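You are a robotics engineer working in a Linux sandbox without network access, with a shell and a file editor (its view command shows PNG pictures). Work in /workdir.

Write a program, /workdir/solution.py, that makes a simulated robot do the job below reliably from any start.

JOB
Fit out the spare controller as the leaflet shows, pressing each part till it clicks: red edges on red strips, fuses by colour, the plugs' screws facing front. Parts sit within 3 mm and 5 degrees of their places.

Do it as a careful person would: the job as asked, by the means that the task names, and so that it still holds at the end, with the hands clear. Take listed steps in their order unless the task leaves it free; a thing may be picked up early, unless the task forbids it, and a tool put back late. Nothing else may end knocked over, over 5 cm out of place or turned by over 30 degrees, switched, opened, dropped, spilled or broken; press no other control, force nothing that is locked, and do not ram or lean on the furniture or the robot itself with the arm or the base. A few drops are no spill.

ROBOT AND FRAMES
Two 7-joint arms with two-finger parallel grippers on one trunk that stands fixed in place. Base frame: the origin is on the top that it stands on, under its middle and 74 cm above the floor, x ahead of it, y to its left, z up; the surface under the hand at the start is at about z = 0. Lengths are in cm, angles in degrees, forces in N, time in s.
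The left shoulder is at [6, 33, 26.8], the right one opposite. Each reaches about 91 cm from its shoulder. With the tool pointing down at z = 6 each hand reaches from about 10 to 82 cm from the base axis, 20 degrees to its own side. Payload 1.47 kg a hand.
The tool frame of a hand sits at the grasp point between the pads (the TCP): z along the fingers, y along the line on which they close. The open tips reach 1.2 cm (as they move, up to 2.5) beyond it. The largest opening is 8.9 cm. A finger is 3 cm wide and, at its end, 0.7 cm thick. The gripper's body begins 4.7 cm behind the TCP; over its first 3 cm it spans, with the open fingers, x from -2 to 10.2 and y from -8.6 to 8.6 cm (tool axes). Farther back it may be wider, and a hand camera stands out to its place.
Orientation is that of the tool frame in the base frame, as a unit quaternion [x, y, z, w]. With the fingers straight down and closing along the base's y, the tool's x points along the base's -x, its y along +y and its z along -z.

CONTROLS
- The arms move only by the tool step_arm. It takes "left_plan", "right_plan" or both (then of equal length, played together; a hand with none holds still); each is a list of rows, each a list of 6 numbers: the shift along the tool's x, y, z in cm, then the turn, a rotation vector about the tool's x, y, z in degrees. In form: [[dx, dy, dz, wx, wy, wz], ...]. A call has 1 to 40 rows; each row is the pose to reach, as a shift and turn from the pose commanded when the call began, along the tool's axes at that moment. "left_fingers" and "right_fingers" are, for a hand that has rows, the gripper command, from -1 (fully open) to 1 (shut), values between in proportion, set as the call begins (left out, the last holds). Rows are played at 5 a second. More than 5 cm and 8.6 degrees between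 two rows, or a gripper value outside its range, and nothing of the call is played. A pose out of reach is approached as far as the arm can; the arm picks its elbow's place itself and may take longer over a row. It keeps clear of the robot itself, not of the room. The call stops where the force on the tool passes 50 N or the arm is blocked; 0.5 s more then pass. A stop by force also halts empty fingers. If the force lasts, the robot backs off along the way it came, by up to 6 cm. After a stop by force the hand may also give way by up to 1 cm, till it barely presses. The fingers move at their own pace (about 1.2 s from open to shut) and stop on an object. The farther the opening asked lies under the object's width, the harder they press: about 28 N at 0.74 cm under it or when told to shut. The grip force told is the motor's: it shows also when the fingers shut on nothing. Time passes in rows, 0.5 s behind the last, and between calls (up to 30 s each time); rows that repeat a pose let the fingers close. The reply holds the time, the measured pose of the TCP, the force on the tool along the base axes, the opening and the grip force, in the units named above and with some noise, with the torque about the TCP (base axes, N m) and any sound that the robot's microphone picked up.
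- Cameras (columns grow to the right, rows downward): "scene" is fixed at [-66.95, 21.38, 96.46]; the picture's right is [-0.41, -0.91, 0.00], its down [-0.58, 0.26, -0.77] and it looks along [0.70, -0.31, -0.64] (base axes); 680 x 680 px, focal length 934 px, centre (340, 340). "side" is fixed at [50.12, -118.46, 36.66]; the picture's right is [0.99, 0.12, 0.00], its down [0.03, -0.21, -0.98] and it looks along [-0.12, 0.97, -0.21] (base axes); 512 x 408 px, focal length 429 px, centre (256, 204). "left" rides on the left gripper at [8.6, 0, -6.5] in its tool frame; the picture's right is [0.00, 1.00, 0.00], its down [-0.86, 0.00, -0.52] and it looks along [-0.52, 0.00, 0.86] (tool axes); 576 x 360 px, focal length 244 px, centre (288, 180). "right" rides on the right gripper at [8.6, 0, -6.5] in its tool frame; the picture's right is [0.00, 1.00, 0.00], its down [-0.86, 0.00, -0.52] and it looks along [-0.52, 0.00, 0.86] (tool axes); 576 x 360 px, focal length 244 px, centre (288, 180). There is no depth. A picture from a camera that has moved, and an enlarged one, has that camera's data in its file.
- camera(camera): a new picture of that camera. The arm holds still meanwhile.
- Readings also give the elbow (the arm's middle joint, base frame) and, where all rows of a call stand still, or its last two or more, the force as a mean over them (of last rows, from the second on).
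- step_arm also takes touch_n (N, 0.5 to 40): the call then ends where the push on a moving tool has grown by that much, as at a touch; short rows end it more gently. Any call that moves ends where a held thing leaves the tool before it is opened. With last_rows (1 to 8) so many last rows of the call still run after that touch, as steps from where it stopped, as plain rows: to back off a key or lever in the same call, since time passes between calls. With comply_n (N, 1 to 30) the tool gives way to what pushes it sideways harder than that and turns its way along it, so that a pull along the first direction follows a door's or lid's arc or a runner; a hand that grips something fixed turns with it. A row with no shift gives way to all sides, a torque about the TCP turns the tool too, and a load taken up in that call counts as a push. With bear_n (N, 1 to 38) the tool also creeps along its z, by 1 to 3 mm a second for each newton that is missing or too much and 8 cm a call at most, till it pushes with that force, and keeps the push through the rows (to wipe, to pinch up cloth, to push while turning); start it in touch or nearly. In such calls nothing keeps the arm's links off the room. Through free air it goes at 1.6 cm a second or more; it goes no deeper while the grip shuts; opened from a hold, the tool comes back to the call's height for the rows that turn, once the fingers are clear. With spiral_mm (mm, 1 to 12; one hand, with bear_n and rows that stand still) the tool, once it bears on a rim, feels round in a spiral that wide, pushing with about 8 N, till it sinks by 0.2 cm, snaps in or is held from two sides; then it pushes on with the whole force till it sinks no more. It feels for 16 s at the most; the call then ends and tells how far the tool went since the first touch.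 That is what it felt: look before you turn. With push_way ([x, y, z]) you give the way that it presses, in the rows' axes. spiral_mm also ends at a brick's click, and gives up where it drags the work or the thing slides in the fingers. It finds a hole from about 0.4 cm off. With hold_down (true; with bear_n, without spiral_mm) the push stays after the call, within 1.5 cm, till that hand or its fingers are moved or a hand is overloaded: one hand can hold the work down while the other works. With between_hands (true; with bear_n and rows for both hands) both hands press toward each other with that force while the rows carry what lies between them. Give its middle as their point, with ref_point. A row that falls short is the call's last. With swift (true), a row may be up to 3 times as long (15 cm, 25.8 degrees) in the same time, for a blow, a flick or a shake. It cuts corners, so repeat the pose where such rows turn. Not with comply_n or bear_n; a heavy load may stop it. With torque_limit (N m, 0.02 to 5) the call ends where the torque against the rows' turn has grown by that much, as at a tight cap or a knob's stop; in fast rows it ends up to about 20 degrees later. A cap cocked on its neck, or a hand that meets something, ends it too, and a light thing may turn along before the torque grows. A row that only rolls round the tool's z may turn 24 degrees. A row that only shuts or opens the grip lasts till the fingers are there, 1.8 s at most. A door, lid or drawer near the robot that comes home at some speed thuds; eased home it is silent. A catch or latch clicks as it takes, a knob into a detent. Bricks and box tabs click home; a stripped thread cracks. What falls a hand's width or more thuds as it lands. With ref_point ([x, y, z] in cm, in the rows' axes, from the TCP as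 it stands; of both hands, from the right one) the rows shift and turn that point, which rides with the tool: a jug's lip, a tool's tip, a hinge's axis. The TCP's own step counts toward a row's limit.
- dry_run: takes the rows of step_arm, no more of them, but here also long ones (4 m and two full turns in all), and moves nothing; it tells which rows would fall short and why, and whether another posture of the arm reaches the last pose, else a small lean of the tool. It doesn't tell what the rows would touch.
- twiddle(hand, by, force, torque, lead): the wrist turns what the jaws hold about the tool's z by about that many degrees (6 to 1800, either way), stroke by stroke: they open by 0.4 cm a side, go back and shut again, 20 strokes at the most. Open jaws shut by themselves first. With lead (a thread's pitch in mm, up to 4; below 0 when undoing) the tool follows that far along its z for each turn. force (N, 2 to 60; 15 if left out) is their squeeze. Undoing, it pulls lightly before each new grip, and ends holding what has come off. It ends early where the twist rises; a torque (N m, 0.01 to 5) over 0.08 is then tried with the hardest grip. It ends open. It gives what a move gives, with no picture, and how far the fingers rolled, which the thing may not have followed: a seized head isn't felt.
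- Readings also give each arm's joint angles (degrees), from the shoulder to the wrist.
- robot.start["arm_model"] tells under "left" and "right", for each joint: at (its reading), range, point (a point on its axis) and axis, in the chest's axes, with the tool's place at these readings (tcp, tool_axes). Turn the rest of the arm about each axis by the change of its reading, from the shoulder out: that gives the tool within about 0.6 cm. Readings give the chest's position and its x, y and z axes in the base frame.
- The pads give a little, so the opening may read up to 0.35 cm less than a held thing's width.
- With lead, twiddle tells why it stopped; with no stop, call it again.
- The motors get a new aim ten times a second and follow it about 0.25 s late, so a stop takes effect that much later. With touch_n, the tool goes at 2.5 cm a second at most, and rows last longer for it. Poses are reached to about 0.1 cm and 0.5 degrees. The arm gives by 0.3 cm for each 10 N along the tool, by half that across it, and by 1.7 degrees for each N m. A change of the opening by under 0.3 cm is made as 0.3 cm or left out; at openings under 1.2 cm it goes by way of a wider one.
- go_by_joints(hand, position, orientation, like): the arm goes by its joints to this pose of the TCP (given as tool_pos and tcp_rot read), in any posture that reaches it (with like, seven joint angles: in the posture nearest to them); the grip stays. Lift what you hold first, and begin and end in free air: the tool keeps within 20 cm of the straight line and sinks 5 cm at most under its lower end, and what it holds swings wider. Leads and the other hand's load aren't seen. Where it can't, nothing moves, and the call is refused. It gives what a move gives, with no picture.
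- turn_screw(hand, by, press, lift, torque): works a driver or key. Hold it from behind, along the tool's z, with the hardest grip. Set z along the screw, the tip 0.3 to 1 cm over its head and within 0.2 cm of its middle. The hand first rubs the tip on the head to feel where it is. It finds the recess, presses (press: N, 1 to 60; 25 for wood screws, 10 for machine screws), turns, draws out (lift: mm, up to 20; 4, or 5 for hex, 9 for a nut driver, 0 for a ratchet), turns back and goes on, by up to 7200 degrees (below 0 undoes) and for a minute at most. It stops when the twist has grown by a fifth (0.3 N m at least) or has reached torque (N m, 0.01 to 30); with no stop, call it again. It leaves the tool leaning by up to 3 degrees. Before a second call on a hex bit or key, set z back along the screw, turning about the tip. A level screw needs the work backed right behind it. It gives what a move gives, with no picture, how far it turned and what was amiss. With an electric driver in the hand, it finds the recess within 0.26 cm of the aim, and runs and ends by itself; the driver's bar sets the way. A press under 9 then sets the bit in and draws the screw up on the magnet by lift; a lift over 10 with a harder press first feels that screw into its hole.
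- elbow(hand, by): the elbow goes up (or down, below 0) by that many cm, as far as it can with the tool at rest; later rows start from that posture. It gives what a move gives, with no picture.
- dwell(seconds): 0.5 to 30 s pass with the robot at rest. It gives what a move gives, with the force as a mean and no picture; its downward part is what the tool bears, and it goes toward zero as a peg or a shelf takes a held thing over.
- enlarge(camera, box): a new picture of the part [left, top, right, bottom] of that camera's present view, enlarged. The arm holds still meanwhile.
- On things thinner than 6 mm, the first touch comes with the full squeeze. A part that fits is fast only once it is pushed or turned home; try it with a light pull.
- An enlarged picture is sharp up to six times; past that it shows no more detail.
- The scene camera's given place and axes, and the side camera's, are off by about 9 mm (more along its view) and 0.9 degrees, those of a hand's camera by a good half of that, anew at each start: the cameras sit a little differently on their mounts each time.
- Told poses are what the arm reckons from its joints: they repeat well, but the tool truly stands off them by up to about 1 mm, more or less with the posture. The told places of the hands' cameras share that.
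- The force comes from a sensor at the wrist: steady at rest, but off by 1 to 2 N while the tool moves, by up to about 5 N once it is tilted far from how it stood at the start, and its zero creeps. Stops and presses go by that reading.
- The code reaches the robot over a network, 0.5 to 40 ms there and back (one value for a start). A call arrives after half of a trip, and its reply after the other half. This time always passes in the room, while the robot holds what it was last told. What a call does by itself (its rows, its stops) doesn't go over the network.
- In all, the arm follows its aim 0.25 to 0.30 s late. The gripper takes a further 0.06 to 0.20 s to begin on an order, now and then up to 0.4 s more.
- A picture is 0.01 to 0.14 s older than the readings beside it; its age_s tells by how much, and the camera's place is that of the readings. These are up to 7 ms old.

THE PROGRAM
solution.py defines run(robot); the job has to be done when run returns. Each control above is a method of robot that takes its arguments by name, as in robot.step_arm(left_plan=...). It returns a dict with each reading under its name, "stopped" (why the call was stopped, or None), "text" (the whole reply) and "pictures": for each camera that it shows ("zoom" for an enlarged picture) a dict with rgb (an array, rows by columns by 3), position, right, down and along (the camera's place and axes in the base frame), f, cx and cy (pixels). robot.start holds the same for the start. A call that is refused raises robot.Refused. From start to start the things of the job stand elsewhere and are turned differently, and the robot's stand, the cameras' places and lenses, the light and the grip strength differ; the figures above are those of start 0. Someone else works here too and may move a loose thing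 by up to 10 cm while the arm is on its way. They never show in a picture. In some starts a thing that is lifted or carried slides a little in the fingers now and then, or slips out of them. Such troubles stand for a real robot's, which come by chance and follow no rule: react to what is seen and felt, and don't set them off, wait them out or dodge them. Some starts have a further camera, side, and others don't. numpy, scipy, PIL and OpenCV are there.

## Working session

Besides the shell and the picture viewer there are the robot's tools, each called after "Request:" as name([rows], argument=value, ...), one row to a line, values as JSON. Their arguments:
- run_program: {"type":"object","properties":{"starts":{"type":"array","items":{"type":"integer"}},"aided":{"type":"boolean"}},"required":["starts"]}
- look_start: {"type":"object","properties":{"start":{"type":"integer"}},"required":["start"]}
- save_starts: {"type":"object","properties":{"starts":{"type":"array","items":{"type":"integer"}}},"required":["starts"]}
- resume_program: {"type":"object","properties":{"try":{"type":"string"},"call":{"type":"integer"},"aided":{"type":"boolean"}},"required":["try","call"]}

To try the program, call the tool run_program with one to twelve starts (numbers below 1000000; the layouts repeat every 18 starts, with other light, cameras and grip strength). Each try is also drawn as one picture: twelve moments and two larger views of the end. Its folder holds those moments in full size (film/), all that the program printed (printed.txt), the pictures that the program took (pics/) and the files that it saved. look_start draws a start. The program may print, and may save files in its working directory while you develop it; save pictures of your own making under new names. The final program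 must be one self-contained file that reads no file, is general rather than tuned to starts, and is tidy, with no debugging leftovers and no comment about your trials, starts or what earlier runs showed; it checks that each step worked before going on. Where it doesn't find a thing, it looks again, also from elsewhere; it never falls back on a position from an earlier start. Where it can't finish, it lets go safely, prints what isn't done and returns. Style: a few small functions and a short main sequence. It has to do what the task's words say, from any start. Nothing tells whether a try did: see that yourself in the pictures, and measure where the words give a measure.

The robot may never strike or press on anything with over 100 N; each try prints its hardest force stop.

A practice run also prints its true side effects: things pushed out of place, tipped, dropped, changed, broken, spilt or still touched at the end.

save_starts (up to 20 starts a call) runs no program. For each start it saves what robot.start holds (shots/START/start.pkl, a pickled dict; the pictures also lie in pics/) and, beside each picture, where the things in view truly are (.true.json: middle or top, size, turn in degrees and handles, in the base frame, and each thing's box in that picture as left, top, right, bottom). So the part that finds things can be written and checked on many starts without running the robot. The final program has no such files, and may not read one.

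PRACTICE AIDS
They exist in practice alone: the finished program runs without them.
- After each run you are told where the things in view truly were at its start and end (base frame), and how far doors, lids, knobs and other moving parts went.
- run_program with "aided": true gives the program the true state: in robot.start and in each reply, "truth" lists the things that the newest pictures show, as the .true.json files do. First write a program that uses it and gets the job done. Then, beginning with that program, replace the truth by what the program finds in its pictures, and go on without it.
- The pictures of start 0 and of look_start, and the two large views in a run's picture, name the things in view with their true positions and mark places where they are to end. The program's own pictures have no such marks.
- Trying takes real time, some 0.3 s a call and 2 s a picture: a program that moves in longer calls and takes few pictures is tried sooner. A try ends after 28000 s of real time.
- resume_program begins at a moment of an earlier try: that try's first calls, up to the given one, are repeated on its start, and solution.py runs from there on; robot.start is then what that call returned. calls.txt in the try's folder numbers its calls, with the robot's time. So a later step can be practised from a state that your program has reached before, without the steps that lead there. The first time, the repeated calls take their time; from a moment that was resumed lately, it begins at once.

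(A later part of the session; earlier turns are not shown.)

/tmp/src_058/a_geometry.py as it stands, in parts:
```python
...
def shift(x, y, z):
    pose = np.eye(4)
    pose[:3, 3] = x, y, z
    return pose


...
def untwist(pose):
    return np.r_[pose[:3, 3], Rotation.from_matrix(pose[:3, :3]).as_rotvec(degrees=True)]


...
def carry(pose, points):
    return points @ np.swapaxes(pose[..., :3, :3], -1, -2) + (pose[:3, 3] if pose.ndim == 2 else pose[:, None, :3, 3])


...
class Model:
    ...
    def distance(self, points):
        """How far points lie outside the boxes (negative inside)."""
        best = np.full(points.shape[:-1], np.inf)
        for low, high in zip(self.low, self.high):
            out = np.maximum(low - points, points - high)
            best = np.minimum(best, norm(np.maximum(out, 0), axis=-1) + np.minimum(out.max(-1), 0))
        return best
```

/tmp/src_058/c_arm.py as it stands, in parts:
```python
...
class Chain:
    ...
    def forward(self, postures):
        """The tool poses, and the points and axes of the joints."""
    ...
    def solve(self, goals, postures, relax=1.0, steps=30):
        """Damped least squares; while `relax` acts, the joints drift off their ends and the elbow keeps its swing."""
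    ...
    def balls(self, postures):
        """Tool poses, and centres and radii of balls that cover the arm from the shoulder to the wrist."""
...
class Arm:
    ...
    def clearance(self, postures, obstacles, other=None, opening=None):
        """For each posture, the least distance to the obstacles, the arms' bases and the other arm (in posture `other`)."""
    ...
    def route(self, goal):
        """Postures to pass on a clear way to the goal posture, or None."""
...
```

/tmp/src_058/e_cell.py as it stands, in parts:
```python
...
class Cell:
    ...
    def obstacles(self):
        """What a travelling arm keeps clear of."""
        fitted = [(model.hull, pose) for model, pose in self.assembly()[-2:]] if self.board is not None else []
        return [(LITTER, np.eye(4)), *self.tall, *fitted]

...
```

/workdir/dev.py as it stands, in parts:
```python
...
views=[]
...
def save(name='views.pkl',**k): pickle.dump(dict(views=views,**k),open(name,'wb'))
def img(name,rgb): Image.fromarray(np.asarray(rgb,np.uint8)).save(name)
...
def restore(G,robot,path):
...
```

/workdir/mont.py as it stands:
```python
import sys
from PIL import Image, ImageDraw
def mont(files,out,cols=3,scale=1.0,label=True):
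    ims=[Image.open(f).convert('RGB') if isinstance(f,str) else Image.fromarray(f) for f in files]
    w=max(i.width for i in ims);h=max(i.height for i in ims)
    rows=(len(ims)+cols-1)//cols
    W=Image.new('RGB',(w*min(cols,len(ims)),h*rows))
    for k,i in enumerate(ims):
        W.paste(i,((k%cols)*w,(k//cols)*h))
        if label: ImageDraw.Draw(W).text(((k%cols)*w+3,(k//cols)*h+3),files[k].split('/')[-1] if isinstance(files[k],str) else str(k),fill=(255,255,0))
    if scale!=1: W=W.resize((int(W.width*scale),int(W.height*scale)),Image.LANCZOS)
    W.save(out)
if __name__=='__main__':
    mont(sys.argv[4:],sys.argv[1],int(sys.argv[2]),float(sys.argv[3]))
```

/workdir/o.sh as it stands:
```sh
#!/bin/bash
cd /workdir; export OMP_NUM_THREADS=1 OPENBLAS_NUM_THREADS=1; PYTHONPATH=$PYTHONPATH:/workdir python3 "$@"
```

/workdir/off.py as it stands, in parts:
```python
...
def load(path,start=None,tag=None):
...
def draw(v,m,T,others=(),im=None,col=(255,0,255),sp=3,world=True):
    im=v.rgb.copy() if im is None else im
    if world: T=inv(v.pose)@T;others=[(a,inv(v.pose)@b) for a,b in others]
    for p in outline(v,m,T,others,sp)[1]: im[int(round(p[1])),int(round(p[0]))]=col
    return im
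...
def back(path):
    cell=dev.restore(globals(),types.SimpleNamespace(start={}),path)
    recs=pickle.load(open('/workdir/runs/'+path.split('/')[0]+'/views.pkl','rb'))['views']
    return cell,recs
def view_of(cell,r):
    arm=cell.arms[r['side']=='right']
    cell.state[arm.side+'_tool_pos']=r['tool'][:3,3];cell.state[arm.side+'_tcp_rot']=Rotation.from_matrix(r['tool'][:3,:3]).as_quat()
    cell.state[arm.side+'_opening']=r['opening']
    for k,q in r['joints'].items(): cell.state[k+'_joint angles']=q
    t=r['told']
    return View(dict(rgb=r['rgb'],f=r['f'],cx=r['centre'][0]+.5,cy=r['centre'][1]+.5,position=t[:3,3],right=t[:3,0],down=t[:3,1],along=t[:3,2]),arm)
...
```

```bash
cd /workdir && cat > t5.py <<'EOF'
from off import *
cell=dev.restore(globals(),types.SimpleNamespace(start={}),'058_start54/ck01')
a=cell.arms[0];q=np.array([81.1, -47.1, -43.9, 166.8, 123.4, -4.6, 5.8])
cell.state['right_joint angles']=[48.4, -7.8, -0.3, 146.9, 68.0, 25.8, -117.3]
tool,c,r=a.chain.balls(q)
print(tool[0].round(2));print(np.c_[c[0],r].round(1));print(a.chain.forward(q)[1][0].round(1))
for m,p in cell.obstacles(): print((m.distance(carry(inv(p),c[0]))-r).round(1))
print(a.clearance([q],cell.obstacles(),False))
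q0,ok=a.chain.solve(tool[0]@shift(0,0,6),[q],relax=0,steps=10);print(q0,ok,a.clearance(q0,cell.obstacles(),False))
print(np.c_[a.chain.balls(q0)[1][0],r].round(1))
print(a.chain.low,a.chain.high)
EOF
./o.sh t5.py; sed -n 178,184p runs/058_start54/calls.txt; ls runs/058_start54/film runs/058_start54/pics | head -30
```

```text
[[ 0.02  0.96  0.29 30.1 ]
 [ 0.64  0.21 -0.74 10.3 ]
 [-0.77  0.2  -0.6  15.55]
 [ 0.    0.    0.    1.  ]]
[[ 1.1 32.2 26.8  7. ]
 [10.9 33.8 26.8  7. ]
 [ 2.2 48.2 53.1  7. ]
 [11.2 56.3 46.   7. ]
 [ 5.3 37.3 30.8  7.5]
 [ 4.5 42.6 35.8  7.5]
 [ 3.7 47.9 40.8  7.5]
 [ 3.  52.1 44.8  7.5]
 [ 9.  47.9 47.5  7.5]
 [11.3 43.7 45.5  7.5]
 [13.6 39.4 43.5  7.5]
 [15.9 35.1 41.5  6. ]
 [18.9 29.3 38.8  6. ]
 [22.  23.6 36.1  6. ]
 [23.3 22.8 32.1  6. ]
 [23.3 27.3 29.4  5.5]]
[[ 6.  33.  26.8]
 [ 6.  33.  26.8]
 [ 2.7 54.2 46.7]
 [ 6.7 52.2 49.5]
 [22.  23.6 36.1]
 [22.  23.6 36.1]
 [25.7 21.4 24.6]]
[15.4 15.4 41.7 34.6 18.9 23.9 28.9 32.9 35.6 33.6 31.6 31.1 28.4 25.7 21.7 19.5]
[23.  26.1 38.3 47.7 27.8 32.7 37.6 41.8 38.5 35.  31.7 30.1 26.5 24.  24.4 28.1]
[ 6.2 12.  12.4  0.5  7.5  9.2  9.7  8.7  7.4  8.8 10.2 13.1 15.  16.9 16.5 13.8]
[43.9 41.  70.1 69.4 47.3 54.3 61.4 67.  64.  59.  54.1 50.7 44.4 38.3 34.6 36.5]
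[48.4 46.  74.  74.2 51.9 58.9 65.9 71.6 68.2 63.2 58.2 54.7 48.2 41.9 38.5 41.1]
[0.468]
[[ 75.943 -20.541 -36.554 162.021 131.479  17.838   5.789]] [ True] [2.063]
[[ 1.2 31.8 26.8  7. ]
 [10.9 34.2 26.8  7. ]
 [ 3.  34.8 57.2  7. ]
 [12.  45.1 54.3  7. ]
 [ 5.5 35.  32.3  7.5]
 [ 4.9 37.5 39.1  7.5]
 [ 4.3 40.  46.   7.5]
 [ 3.8 42.  51.5  7.5]
 [ 9.9 36.8 52.2  7.5]
 [12.4 33.7 48.8  7.5]
 [14.8 30.6 45.3  7.5]
 [17.2 27.5 41.8  6. ]
 [20.5 23.3 37.1  6. ]
 [23.7 19.2 32.5  6. ]
 [25.  18.4 28.5  6. ]
 [25.1 22.9 25.8  5.5]]
[-175.  -75. -175.   -3. -175.  -95. -175.] [175. 118. 175. 181. 175. 178. 175.]
178 268.3 s enlarge
179 270.2 s step_arm
180 272.0 s step_arm
181 273.4 s step_arm
182 274.3 s step_arm
183 277.9 s step_arm
184 279.9 s go_by_joints
runs/058_start54/film:
00_0s.png
01_53s.png
02_148s.png
03_241s.png
04_383s.png
05_600s.png
06_942s.png
07_1158s.png
08_1441s.png
09_1815s.png
10_2551s.png
11_2868s.png

runs/058_start54/pics:
000_left.json
000_left.png
000_right.json
000_right.png
000_scene.json
000_scene.png
000_side.json
000_side.png
005_right.json
005_right.png
006_zoom.json
006_zoom.png
007_zoom.json
007_zoom.png
008_zoom.json
```

View /workdir/runs/058_start54/film.png

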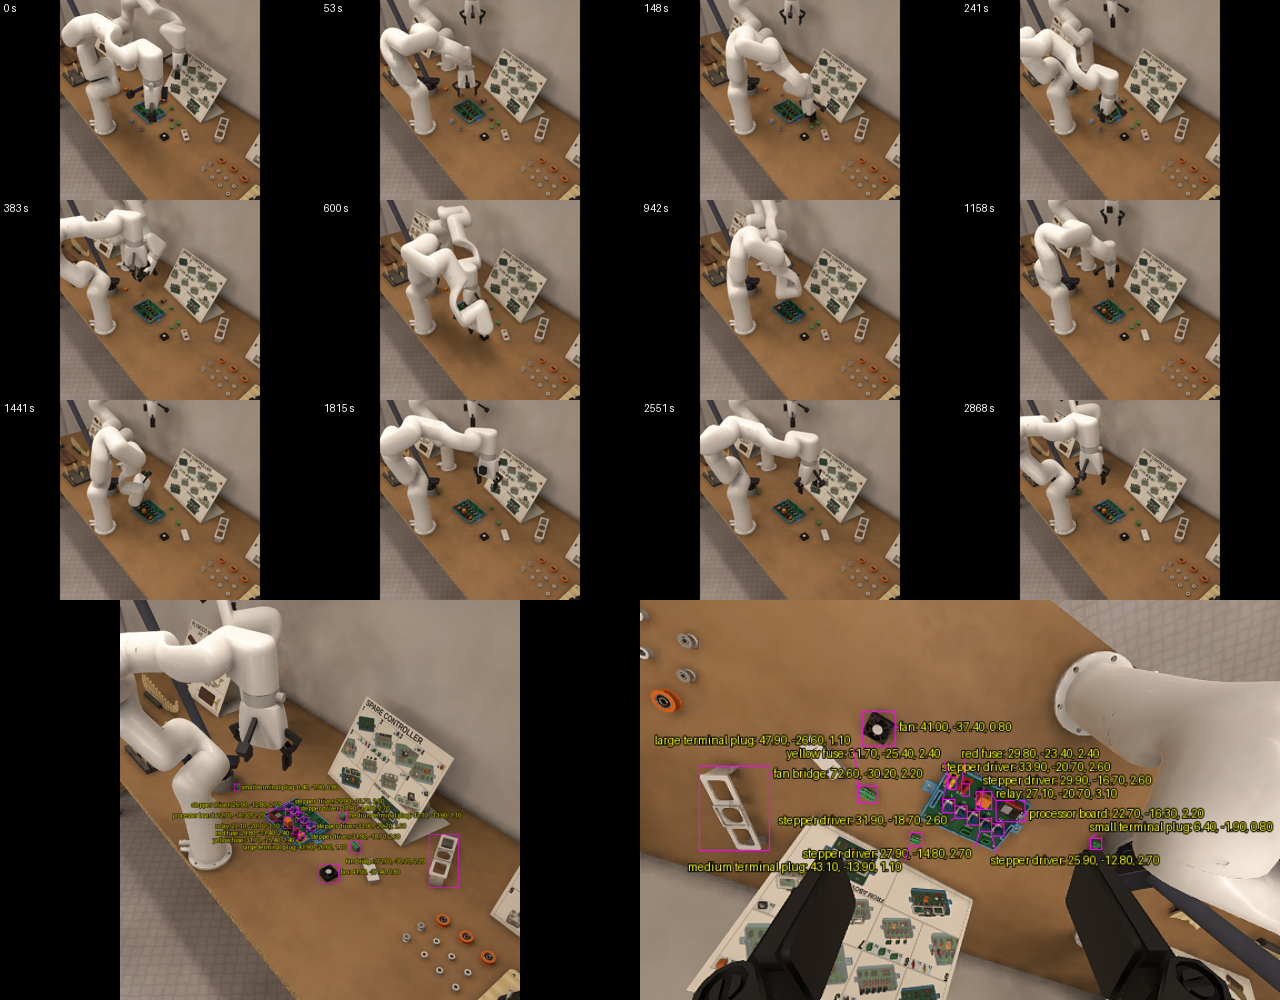

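```bash
cd /workdir && grep -c REFUSED runs/058_start57/dbg.txt; grep "REFUSED\|FLIP" runs/058_start57/dbg.txt | head -5;  cat > t5.py <<'EOF'
from off import *
cell,recs=back('058_start57/ck00')
last=None
for r in recs[:60]:
    j=np.round(r['joints']['left']).tolist()
    if j!=last: print(r['tag'],r['side'],j,np.round(r['joints']['right']))
    last=j
r=[r for r in recs if r['tag']=='part'][6]
for k,q in r['joints'].items(): cell.state[k+'_joint angles']=q
a=cell.arms[0];q=a.joints;print(q,cell.arms[1].joints)
tool,c,rr=a.chain.balls(q)
print(tool[0].round(2));print(np.c_[c[0],rr].round(1))
for m,p in cell.obstacles(): print((m.distance(carry(inv(p),c[0]))-rr).round(1))
print(a.clearance([q],cell.obstacles(),False),a.clearance([q],cell.obstacles()))
pickle.dump(r['joints'],open('/tmp/j57.pkl','wb'))
now, shapes = a.joints, ((-48, 128, 100), (-42, 100, 120), (-35, 60, 80))
spots = np.array([(bearing, lean, 0, elbow, 0, wrist, np.clip(now[6], -90, 90)) for lean, elbow, wrist in shapes for bearing in (-15, -45, 15, 0, 40, -80, -120)])
room=a.clearance(spots, cell.obstacles())
for s,x in zip(spots,room): print(s,x.round(1),x>.8 and a.route(s) is not None)
EOF
./o.sh t5.py
```

```text
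0
survey right [43.0, 9.0, 8.0, 77.0, -1.0, 93.0, -129.0] [ 38. -49.   9. 132. -24. 104.  99.]
survey left [29.0, -9.0, -3.0, 99.0, 15.0, 118.0, -150.0] [ 38. -49.   9. 132. -24. 104.  99.]
calib left [54.0, 47.0, 1.0, 67.0, 9.0, 69.0, 70.0] [ 14. -48.   0. 128.   0. 100.  89.]
calib left [67.0, 32.0, -9.0, 92.0, 8.0, 53.0, 154.0] [ 14. -48.   0. 128.   0. 100.  89.]
calib left [52.0, 31.0, 4.0, 97.0, 22.0, 43.0, -71.0] [ 14. -48.   0. 128.   0. 100.  89.]
calib right [16.0, -48.0, -1.0, 128.0, -0.0, 100.0, -70.0] [ 28. -14.   0. 151. -11.  47. -60.]
calib right [16.0, -48.0, -0.0, 128.0, -0.0, 100.0, -70.0] [   3.  -22.   -1.  158.   30.   45. -106.]
calib right [16.0, -48.0, -1.0, 128.0, -0.0, 100.0, -70.0] [  26.  -30.   -8.  164.   -8.   42. -151.]
calib right [16.0, -48.0, -0.0, 128.0, -0.0, 100.0, -70.0] [  4. -19.  -1. 156.  12.  44.  78.]
survey right [16.0, -48.0, -1.0, 128.0, -0.0, 100.0, -70.0] [ 22. -31.   4. 126. -26.  68.  62.]
survey left [40.0, -14.0, -3.0, 110.0, 31.0, 81.0, -86.0] [-15. -48.   0. 128.  -0. 100.  62.]
survey right [16.0, -48.0, -1.0, 128.0, -0.0, 100.0, -85.0] [-11. -50.   8. 134. -24.  92.  84.]
survey left [-16.0, -68.0, -14.0, 139.0, 18.0, 102.0, -77.0] [-16. -48.   0. 128.   0. 100.  83.]
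[-16.1 -67.7 -14.4 139.2  17.8 102.5 -77.2] [ 10.3 -11.9  -0.1 145.5   7.1  42.  125.6]
[[ 0.43 -0.86  0.26 21.61]
 [-0.74 -0.51 -0.44 33.79]
 [ 0.52 -0.   -0.86 39.73]
 [ 0.    0.    0.    1.  ]]
[[  7.4  28.2  26.8   7. ]
 [  4.6  37.8  26.8   7. ]
 [-16.   20.9  44.2   7. ]
 [-21.1  33.6  41.    7. ]
 [  0.8  31.5  29.    7.5]
 [ -5.7  29.6  31.8   7.5]
 [-12.2  27.7  34.6   7.5]
 [-17.4  26.2  36.8   7.5]
 [-14.6  29.5  45.2   7.5]
 [-10.6  31.8  47.8   7.5]
 [ -6.6  34.   50.4   7.5]
 [ -2.6  36.3  53.    6. ]
 [  2.7  39.3  56.5   6. ]
 [  8.   42.3  60.    6. ]
 [ 11.4  41.6  57.4   6. ]
 [ 15.6  44.   59.4   5.5]]
[15.4 15.4 32.8 29.6 17.1 19.9 22.7 24.9 33.3 35.9 38.5 42.6 46.1 49.6 47.  49.5]
[19.8 28.8 11.6 25.2 21.8 19.9 17.9 16.8 19.3 21.3 23.5 27.3 30.4 34.3 34.6 38.7]
[11.5  1.7 25.  17.9  6.   8.2 12.9 17.5 18.4 15.6 13.4 13.5 12.9 13.1 11.6  7.5]
[46.6 55.3 64.6 73.5 52.9 56.6 60.8 64.1 68.8 69.3 70.  72.6 74.5 77.  73.8 76.3]
[1.726] [1.726]
[-15.  -48.    0.  128.    0.  100.  -77.2] 0.3 False
[-45.  -48.    0.  128.    0.  100.  -77.2] -0.5 False
[ 15.  -48.    0.  128.    0.  100.  -77.2] 3.0 False
[  0.  -48.    0.  128.    0.  100.  -77.2] 2.2 False
[ 40.  -48.    0.  128.    0.  100.  -77.2] 3.1 False
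[-80.  -48.    0.  128.    0.  100.  -77.2] 0.8 False
[-120.   -48.     0.   128.     0.   100.   -77.2] 6.7 False
[-15.  -42.    0.  100.    0.  120.  -77.2] 1.7 False
[-45.  -42.    0.  100.    0.  120.  -77.2] 1.5 False
[ 15.  -42.    0.  100.    0.  120.  -77.2] 3.0 False
[  0.  -42.    0.  100.    0.  120.  -77.2] 2.2 False
[ 40.  -42.    0.  100.    0.  120.  -77.2] 3.7 False
[-80.  -42.    0.  100.    0.  120.  -77.2] 3.9 False
[-120.   -42.     0.   100.     0.   120.   -77.2] 6.7 False
[-15.  -35.    0.   60.    0.   80.  -77.2] 1.7 False
[-45.  -35.    0.   60.    0.   80.  -77.2] 1.9 False
[ 15.  -35.    0.   60.    0.   80.  -77.2] 3.0 False
[  0.  -35.    0.   60.    0.   80.  -77.2] 2.2 False
[ 40.  -35.    0.   60.    0.   80.  -77.2] 4.3 False
[-80.  -35.    0.   60.    0.   80.  -77.2] 3.9 False
[-120.   -35.     0.    60.     0.    80.   -77.2] 6.7 False
```

```bash
cd /workdir && cat > t6.py <<'EOF'
from off import *
ims=[]
for run in ('058_start57','058_start54','058_start56','058_start58','058_start60','058_start55'):
    cell=dev.restore(globals(),types.SimpleNamespace(start={}),run+'/ck00')
    rel,B=cell.tall[1]
    g=np.moveaxis(np.mgrid[90:-40:-.25,80:-80:-.25,0:1][...,0],0,-1).astype(float)
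    h=sum((rel.distance(carry(inv(B),g+[0,0,z]))<0) for z in range(0,44,4))
    im=cv2.applyColorMap(np.uint8(h*22),cv2.COLORMAP_JET)[...,::-1].copy()
    px=lambda x,y:(int((80-y)*4),int((90-x)*4))
    for x,y,r in ((6,33,7),(6,-33,7),(0,0,4),(B[0,3],B[1,3],6)): cv2.circle(im,px(x,y),r*4,(255,255,255),1)
    cv2.circle(im,px(11.2,56.3),28,(0,0,0),1)
    dev.img('v/r%s.png'%run[-2:],im)
EOF
./o.sh t6.py; python3 mont.py v/m.png 3 1 v/r57.png v/r54.png v/r56.png v/r58.png v/r60.png v/r55.png; python3 - <<'EOF'
import pickle,numpy as np
from PIL import Image
V=[r for r in pickle.load(open('/workdir/runs/058_start57/views.pkl','rb'))['views'] if r['tag']=='survey'][:30:5]
W=Image.new('RGB',(576*3,720))
for k,r in enumerate(V): W.paste(Image.fromarray(r['rgb']).resize((576,360)),(k%3*576,k//3*360))
W.save('/workdir/v/s57.png')
EOF
```

```text
(no output)
```

View /workdir/v/m.png

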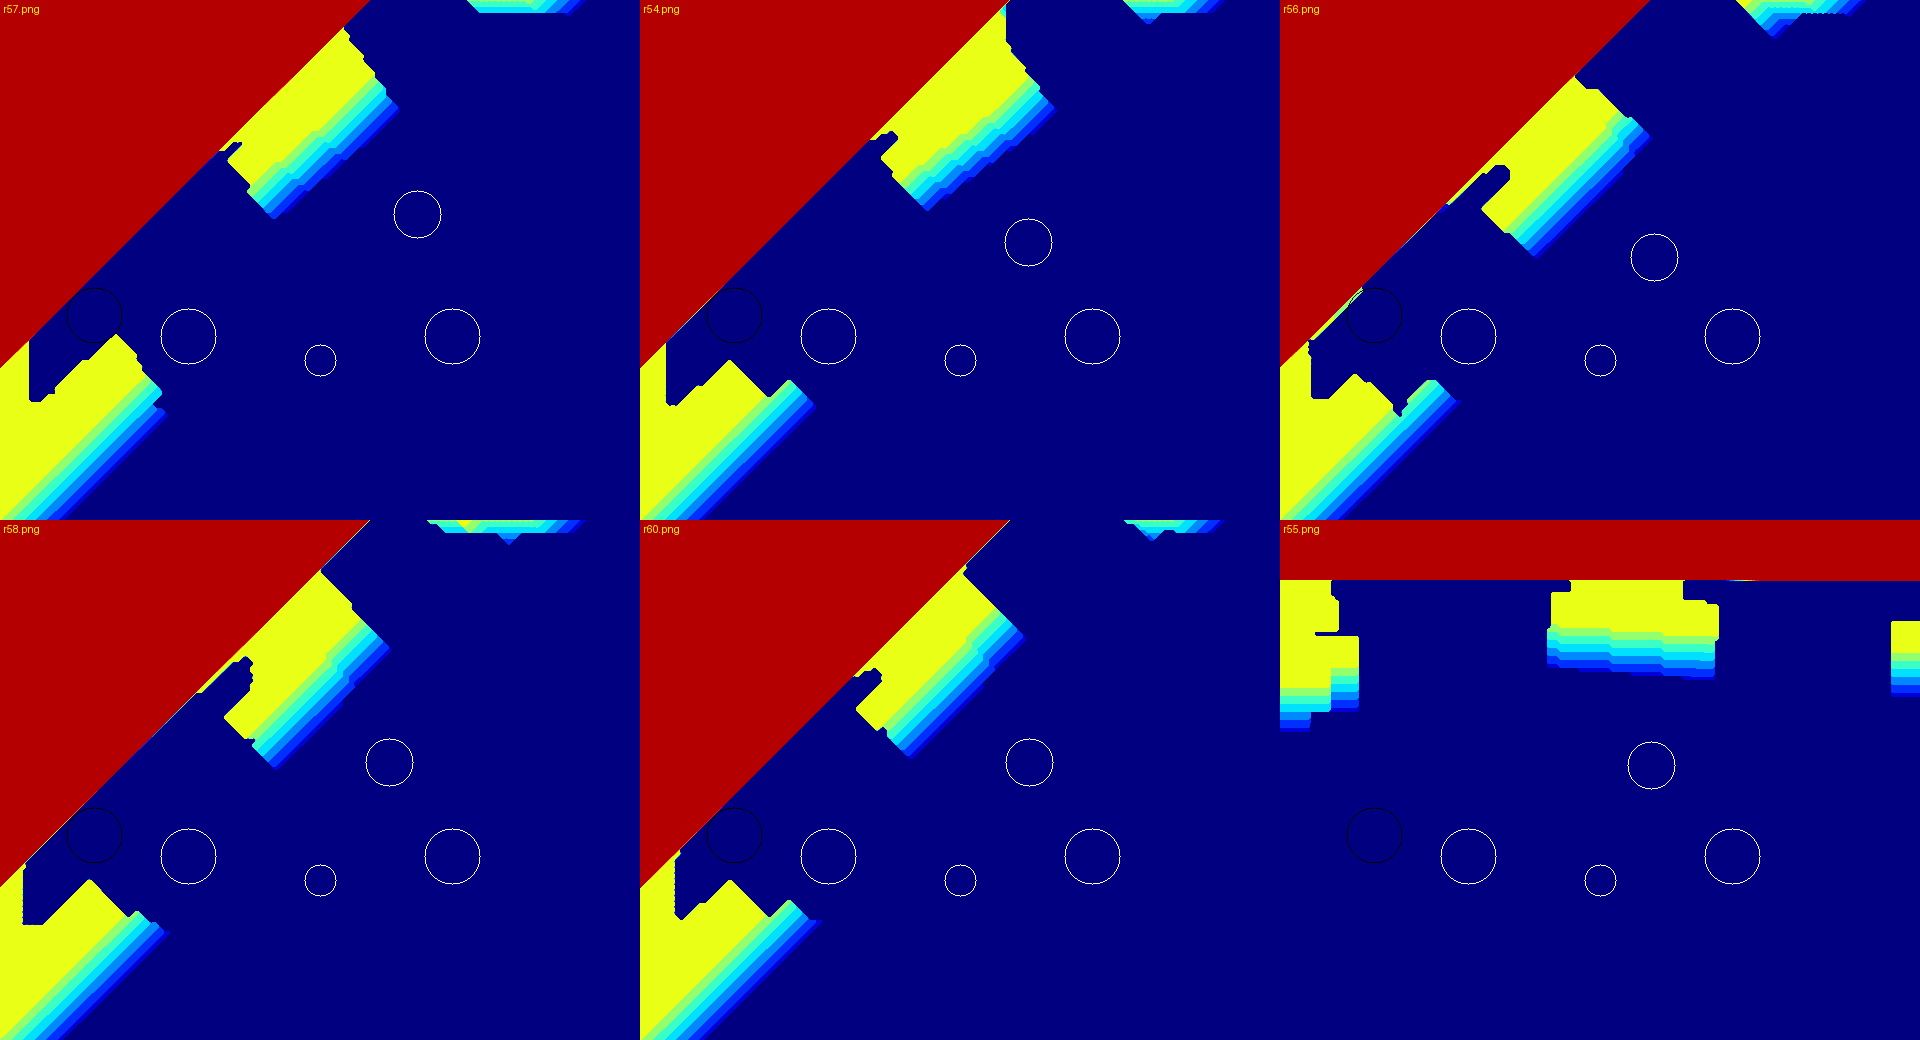

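View /workdir/v/s57.png

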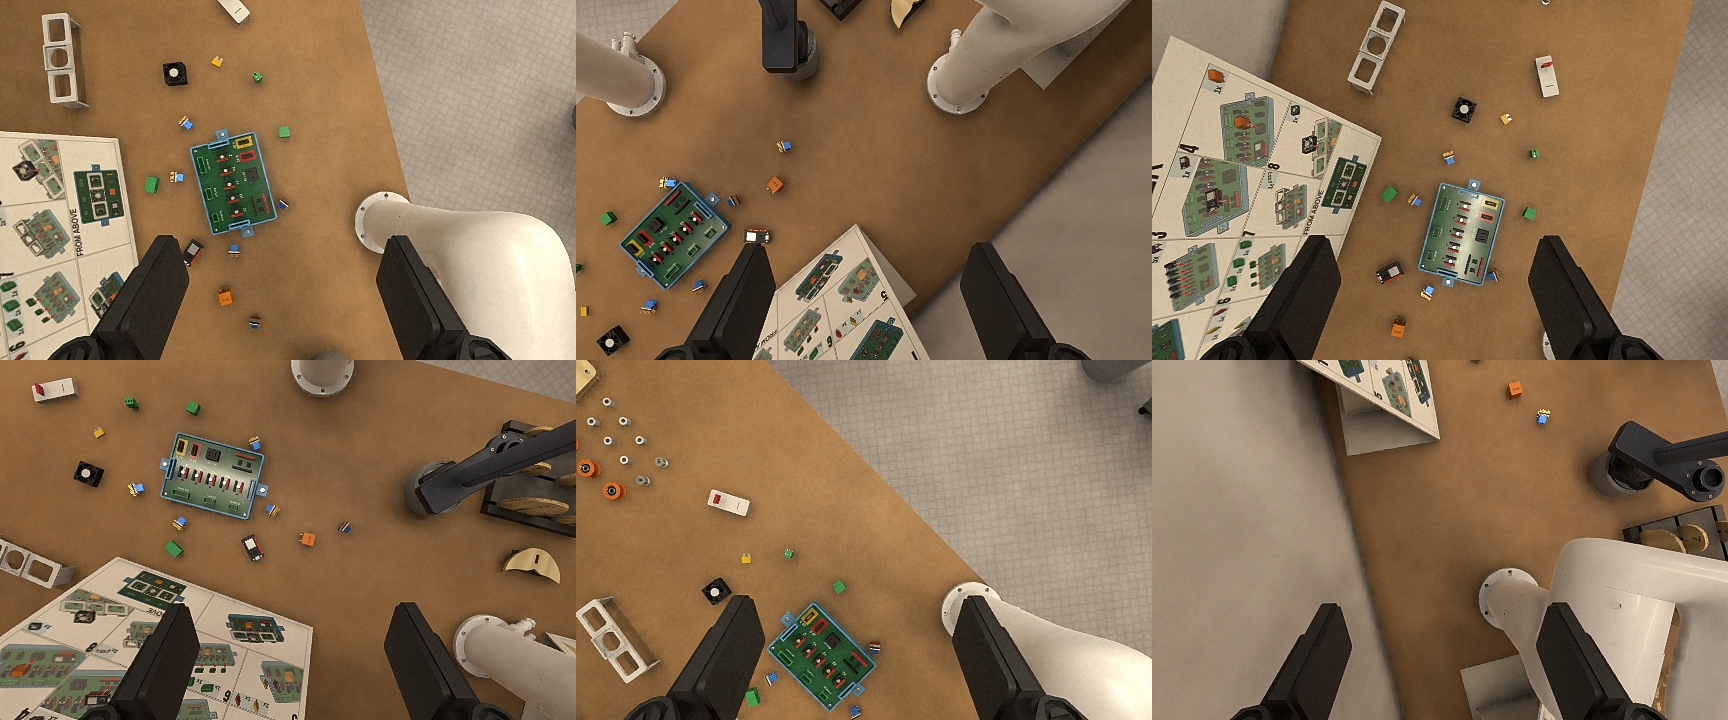

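```bash
cd /workdir && awk '/slipped out of the fingers t=1576/,0' runs/058_start54/dbg.txt | sed "s/'hardest press of base, trunk or arm so far: 99 N',\? \?//" | grep -v "guess\|ways \[\]\|\[\]$" | cut -c1-220 | head -90
```

```text
TROUBLE 3-pole plug the 3-pole plug slipped out of the fingers t=1576
inspect right [ 47.9 -26.6   1. ] 6-pole plug quality 0.70 t=1594 False
inspect right [ 43.1 -13.9   1. ] 4-pole plug quality 0.80 t=1629 False
inspect left [ 6.7 -3.2  1. ] 3-pole plug quality 0.62 t=1675 False
ways ['8.7 l loose 1.4']
ways ['8.8 l loose 1.4']
ways ['10.2 l loose 1.4', '10.8 l loose 1.4', '12.6 r loose 1.4']
hover left [ 0.    0.05 -0.03  0.44 -0.15 -0.17] share 0.84 tilt 20
grasp 0.76 1.5308450447518498 15.6 [-0.2  0.3 -0.6]
TROUBLE 3-pole plug the fingers missed the 3-pole plug t=1730
inspect right [ 47.9 -26.6   1. ] 6-pole plug quality 0.78 t=1747 False
inspect right [ 43.1 -13.8   1. ] 4-pole plug quality 0.76 t=1783 False
inspect left [ 6.5 -2.8  1. ] 3-pole plug quality 0.56 t=1828 False
inspect right [5.7 0.7 1. ] fan bridge quality 0.00 t=1867 False
TROUBLE 3-pole plug no hand can get at the 3-pole plug t=1867
inspect right [ 47.9 -26.6   1. ] 6-pole plug quality 0.74 t=1891 False
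inspect right [ 43.  -13.8   1. ] 4-pole plug quality 0.77 t=1926 False
inspect left [ 6.6 -2.4  1. ] 3-pole plug quality 0.63 t=1968 False
ways ['11.1 l loose 1.4', '13.8 r loose 1.4']
hover left [ 0.01  0.05  0.03  0.14 -0.82 -0.57] share 0.64 tilt 26
table at -0.002310728131499129
grasp 0.76 1.8104574183929394 0.3 [-0.2  0.  -0.4]
TROUBLE 3-pole plug the fingers missed the 3-pole plug t=2014
inspect right [ 47.9 -26.7   1. ] 6-pole plug quality 0.79 t=2031 False
inspect right [ 43.1 -13.8   1. ] 4-pole plug quality 0.70 t=2066 False
inspect left [ 6.6 -2.4  1. ] 3-pole plug quality 0.46 t=2109 False
inspect left [-2.   5.6  1. ] fan bridge quality 0.00 t=2159 False
TROUBLE 3-pole plug no hand can get at the 3-pole plug t=2159
inspect right [ 47.6 -26.9   1. ] 6-pole plug quality 0.75 t=2205 False
inspect right [ 43.  -13.8   1. ] 4-pole plug quality 0.81 t=2240 False
inspect right [ 6.2 -1.9  1. ] 4-pole plug quality 0.01 t=2301 False
lookout left 26 14 no way
lookout left 30 -6 no way
lookout left 24 30 no way
lookout left 50 15 no way
TROUBLE 3-pole plug the 3-pole plug is nowhere to be found t=2463
inspect right [ 47.8 -26.6   1. ] 6-pole plug quality 0.80 t=2481 False
inspect right [ 43.  -13.7   1. ] 4-pole plug quality 0.74 t=2520 False
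inspect left [ 6.2 -1.6  1. ] 3-pole plug quality 0.35 t=2564 False
TROUBLE 3-pole plug the 3-pole plug is nowhere to be found t=2664
inspect right [ 47.9 -26.6   1. ] 6-pole plug quality 0.79 t=2684 False
inspect right [ 43.  -13.8   1. ] 4-pole plug quality 0.76 t=2718 False
inspect left [ 6.3 -1.5  1. ] 3-pole plug quality 0.07 t=2762 False
TROUBLE 3-pole plug the 3-pole plug is nowhere to be found t=2864
```

```bash
cd /workdir && cat > t5.py <<'EOF'
from off import *
cell,recs=back('058_start54/ck09')
L=[r for r in recs if r.get('part')=='3-pole plug' and (norm(np.array(r['spot'][:2])-[6.5,-2.5])<3 if 'spot' in r else norm(r['pose'][:2,3]-[6.5,-2.5])<4)]
pickle.dump(L,open('/tmp/p54.pkl','wb'))
fs=[]
for k,r in enumerate(L):
    print(k,r['tag'],r['side'],r['told'][:3,3].round(),untwist(r['pose']).round(1) if 'pose' in r else '')
    im=r['rgb']
    if 'pose' in r: im=draw(view_of(cell,r),cell.parts[9].model,r['pose'])
    dev.img('v/q%02d.png'%k,im)
EOF
rm -f v/q*.png; ./o.sh t5.py; python3 mont.py v/m.png 4 .8 v/q*.png
```

```text
Traceback (most recent call last):
  File "/workdir/t5.py", line 3, in <module>
    L=[r for r in recs if r.get('part')=='3-pole plug' and (norm(np.array(r['spot'][:2])-[6.5,-2.5])<3 if 'spot' in r else norm(r['pose'][:2,3]-[6.5,-2.5])<4)]
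                                                                                                                                ~^^^^^^^^
KeyError: 'pose'
Traceback (most recent call last):
  File "/workdir/mont.py", line 14, in <module>
    mont(sys.argv[4:],sys.argv[1],int(sys.argv[2]),float(sys.argv[3]))
    ~~~~^^^^^^^^^^^^^^^^^^^^^^^^^^^^^^^^^^^^^^^^^^^^^^^^^^^^^^^^^^^^^^
  File "/workdir/mont.py", line 4, in mont
    ims=[Image.open(f).convert('RGB') if isinstance(f,str) else Image.fromarray(f) for f in files]
         ~~~~~~~~~~^^^
FileNotFoundError: [Errno 2] No such file or directory: 'v/q*.png'
```

View /workdir/v/m.png

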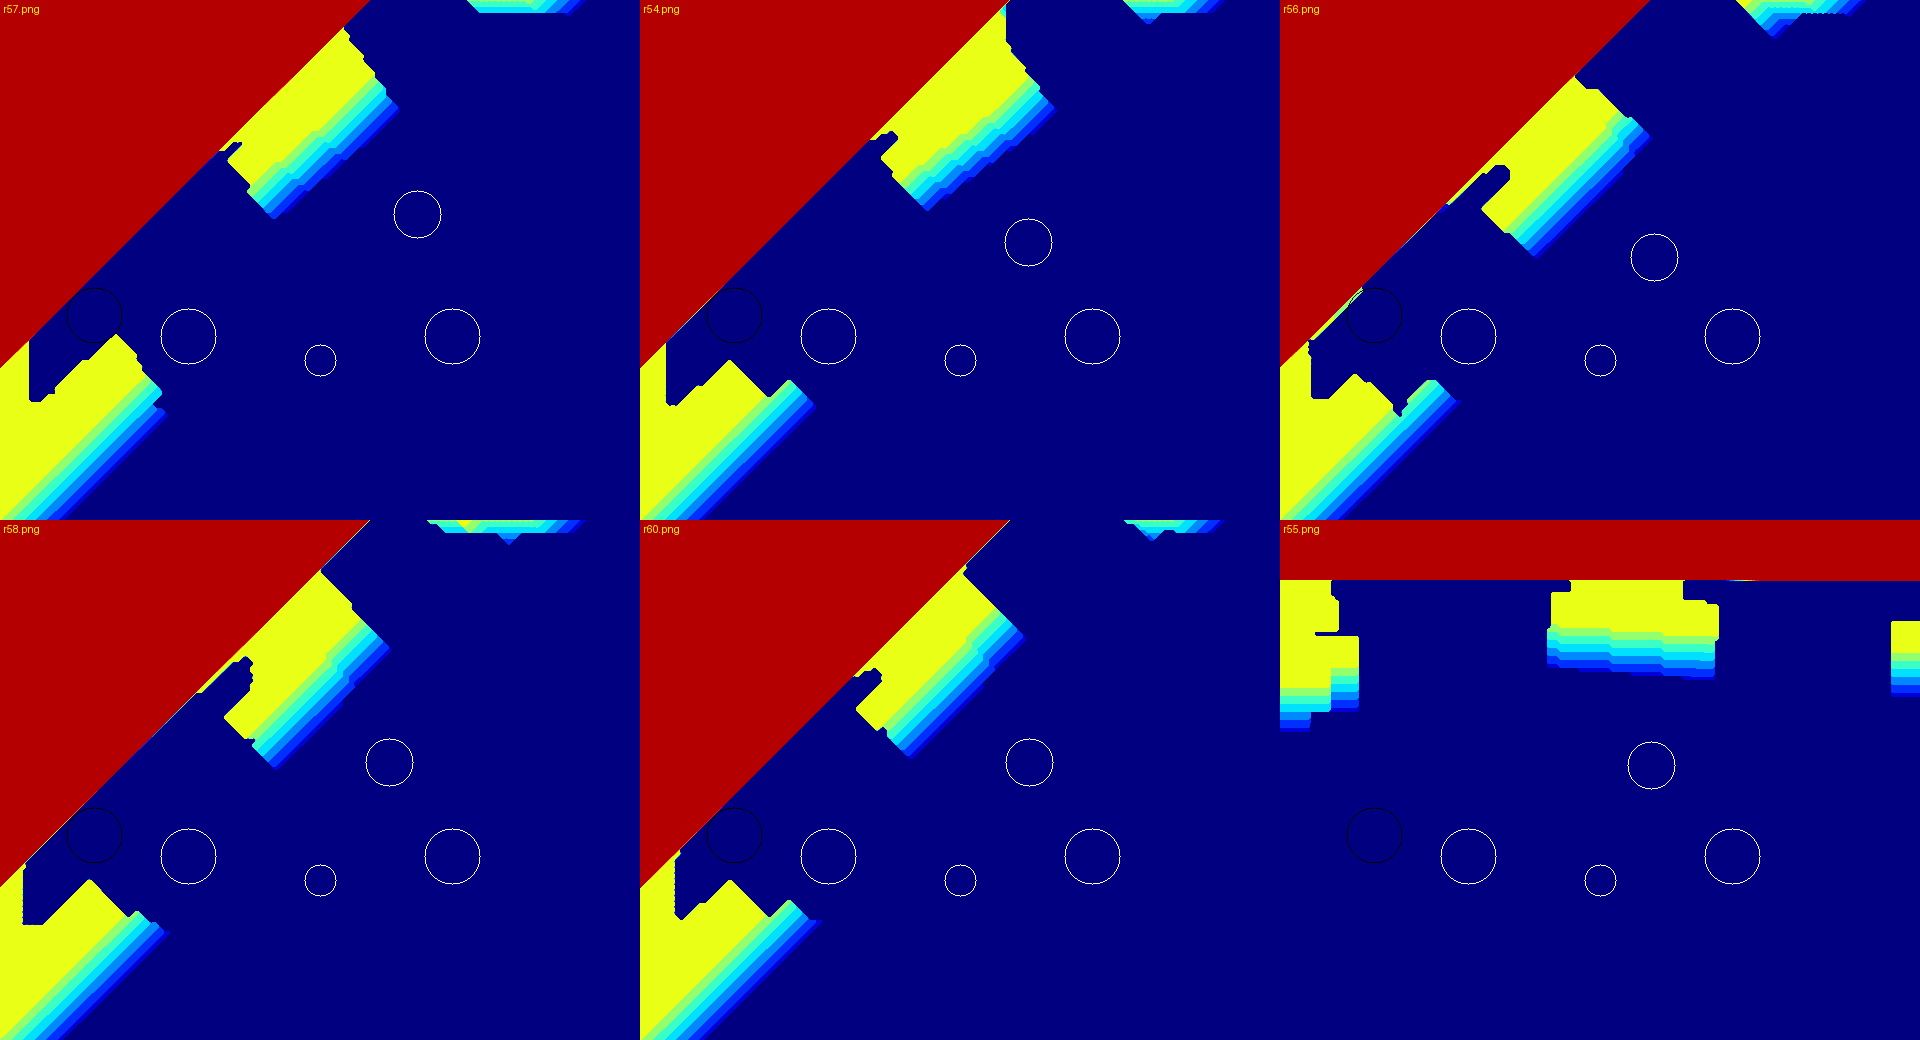

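```bash
cd /workdir && sed -i "s/if r.get('part')=='3-pole plug' and/if r.get('part')=='3-pole plug' and r['tag']!='again' and/" t5.py; ./o.sh t5.py; python3 mont.py v/m.png 4 .8 v/q*.png
```

```text
0 wide left [ 5. -3. 25.] 
1 part left [ 5. -3. 25.] 
2 part left [ 15. -16.  21.] 
3 hover left [ 12. -15.  12.] [  7.2  -4.    0.8 -88.8  52.5  90.5]
4 wide left [ 5. -4. 25.] 
5 part left [ 5. -4. 25.] 
6 part left [ 14. -15.  21.] 
7 wide left [ 6. -4. 25.] 
8 part left [ 6. -4. 25.] 
9 part left [21. -2. 20.] 
10 hover left [ 14. -16.  10.] [  6.4  -3.2   0.8 -63.2  73.6  64.9]
11 wide left [ 5. -4. 25.] 
12 part left [ 5. -4. 25.] 
13 part left [20. -9. 20.] 
14 wide right [ 5.  0. 25.] 
15 part right [ 5.  0. 25.] 
16 part right [15. 13. 18.] 
17 wide left [ 5. -3. 25.] 
18 part left [ 5. -3. 25.] 
19 part left [19.  6. 21.] 
20 wide left [ 4. -2. 25.] 
21 part left [ 4. -2. 25.] 
22 part left [ 14. -14.  21.] 
```

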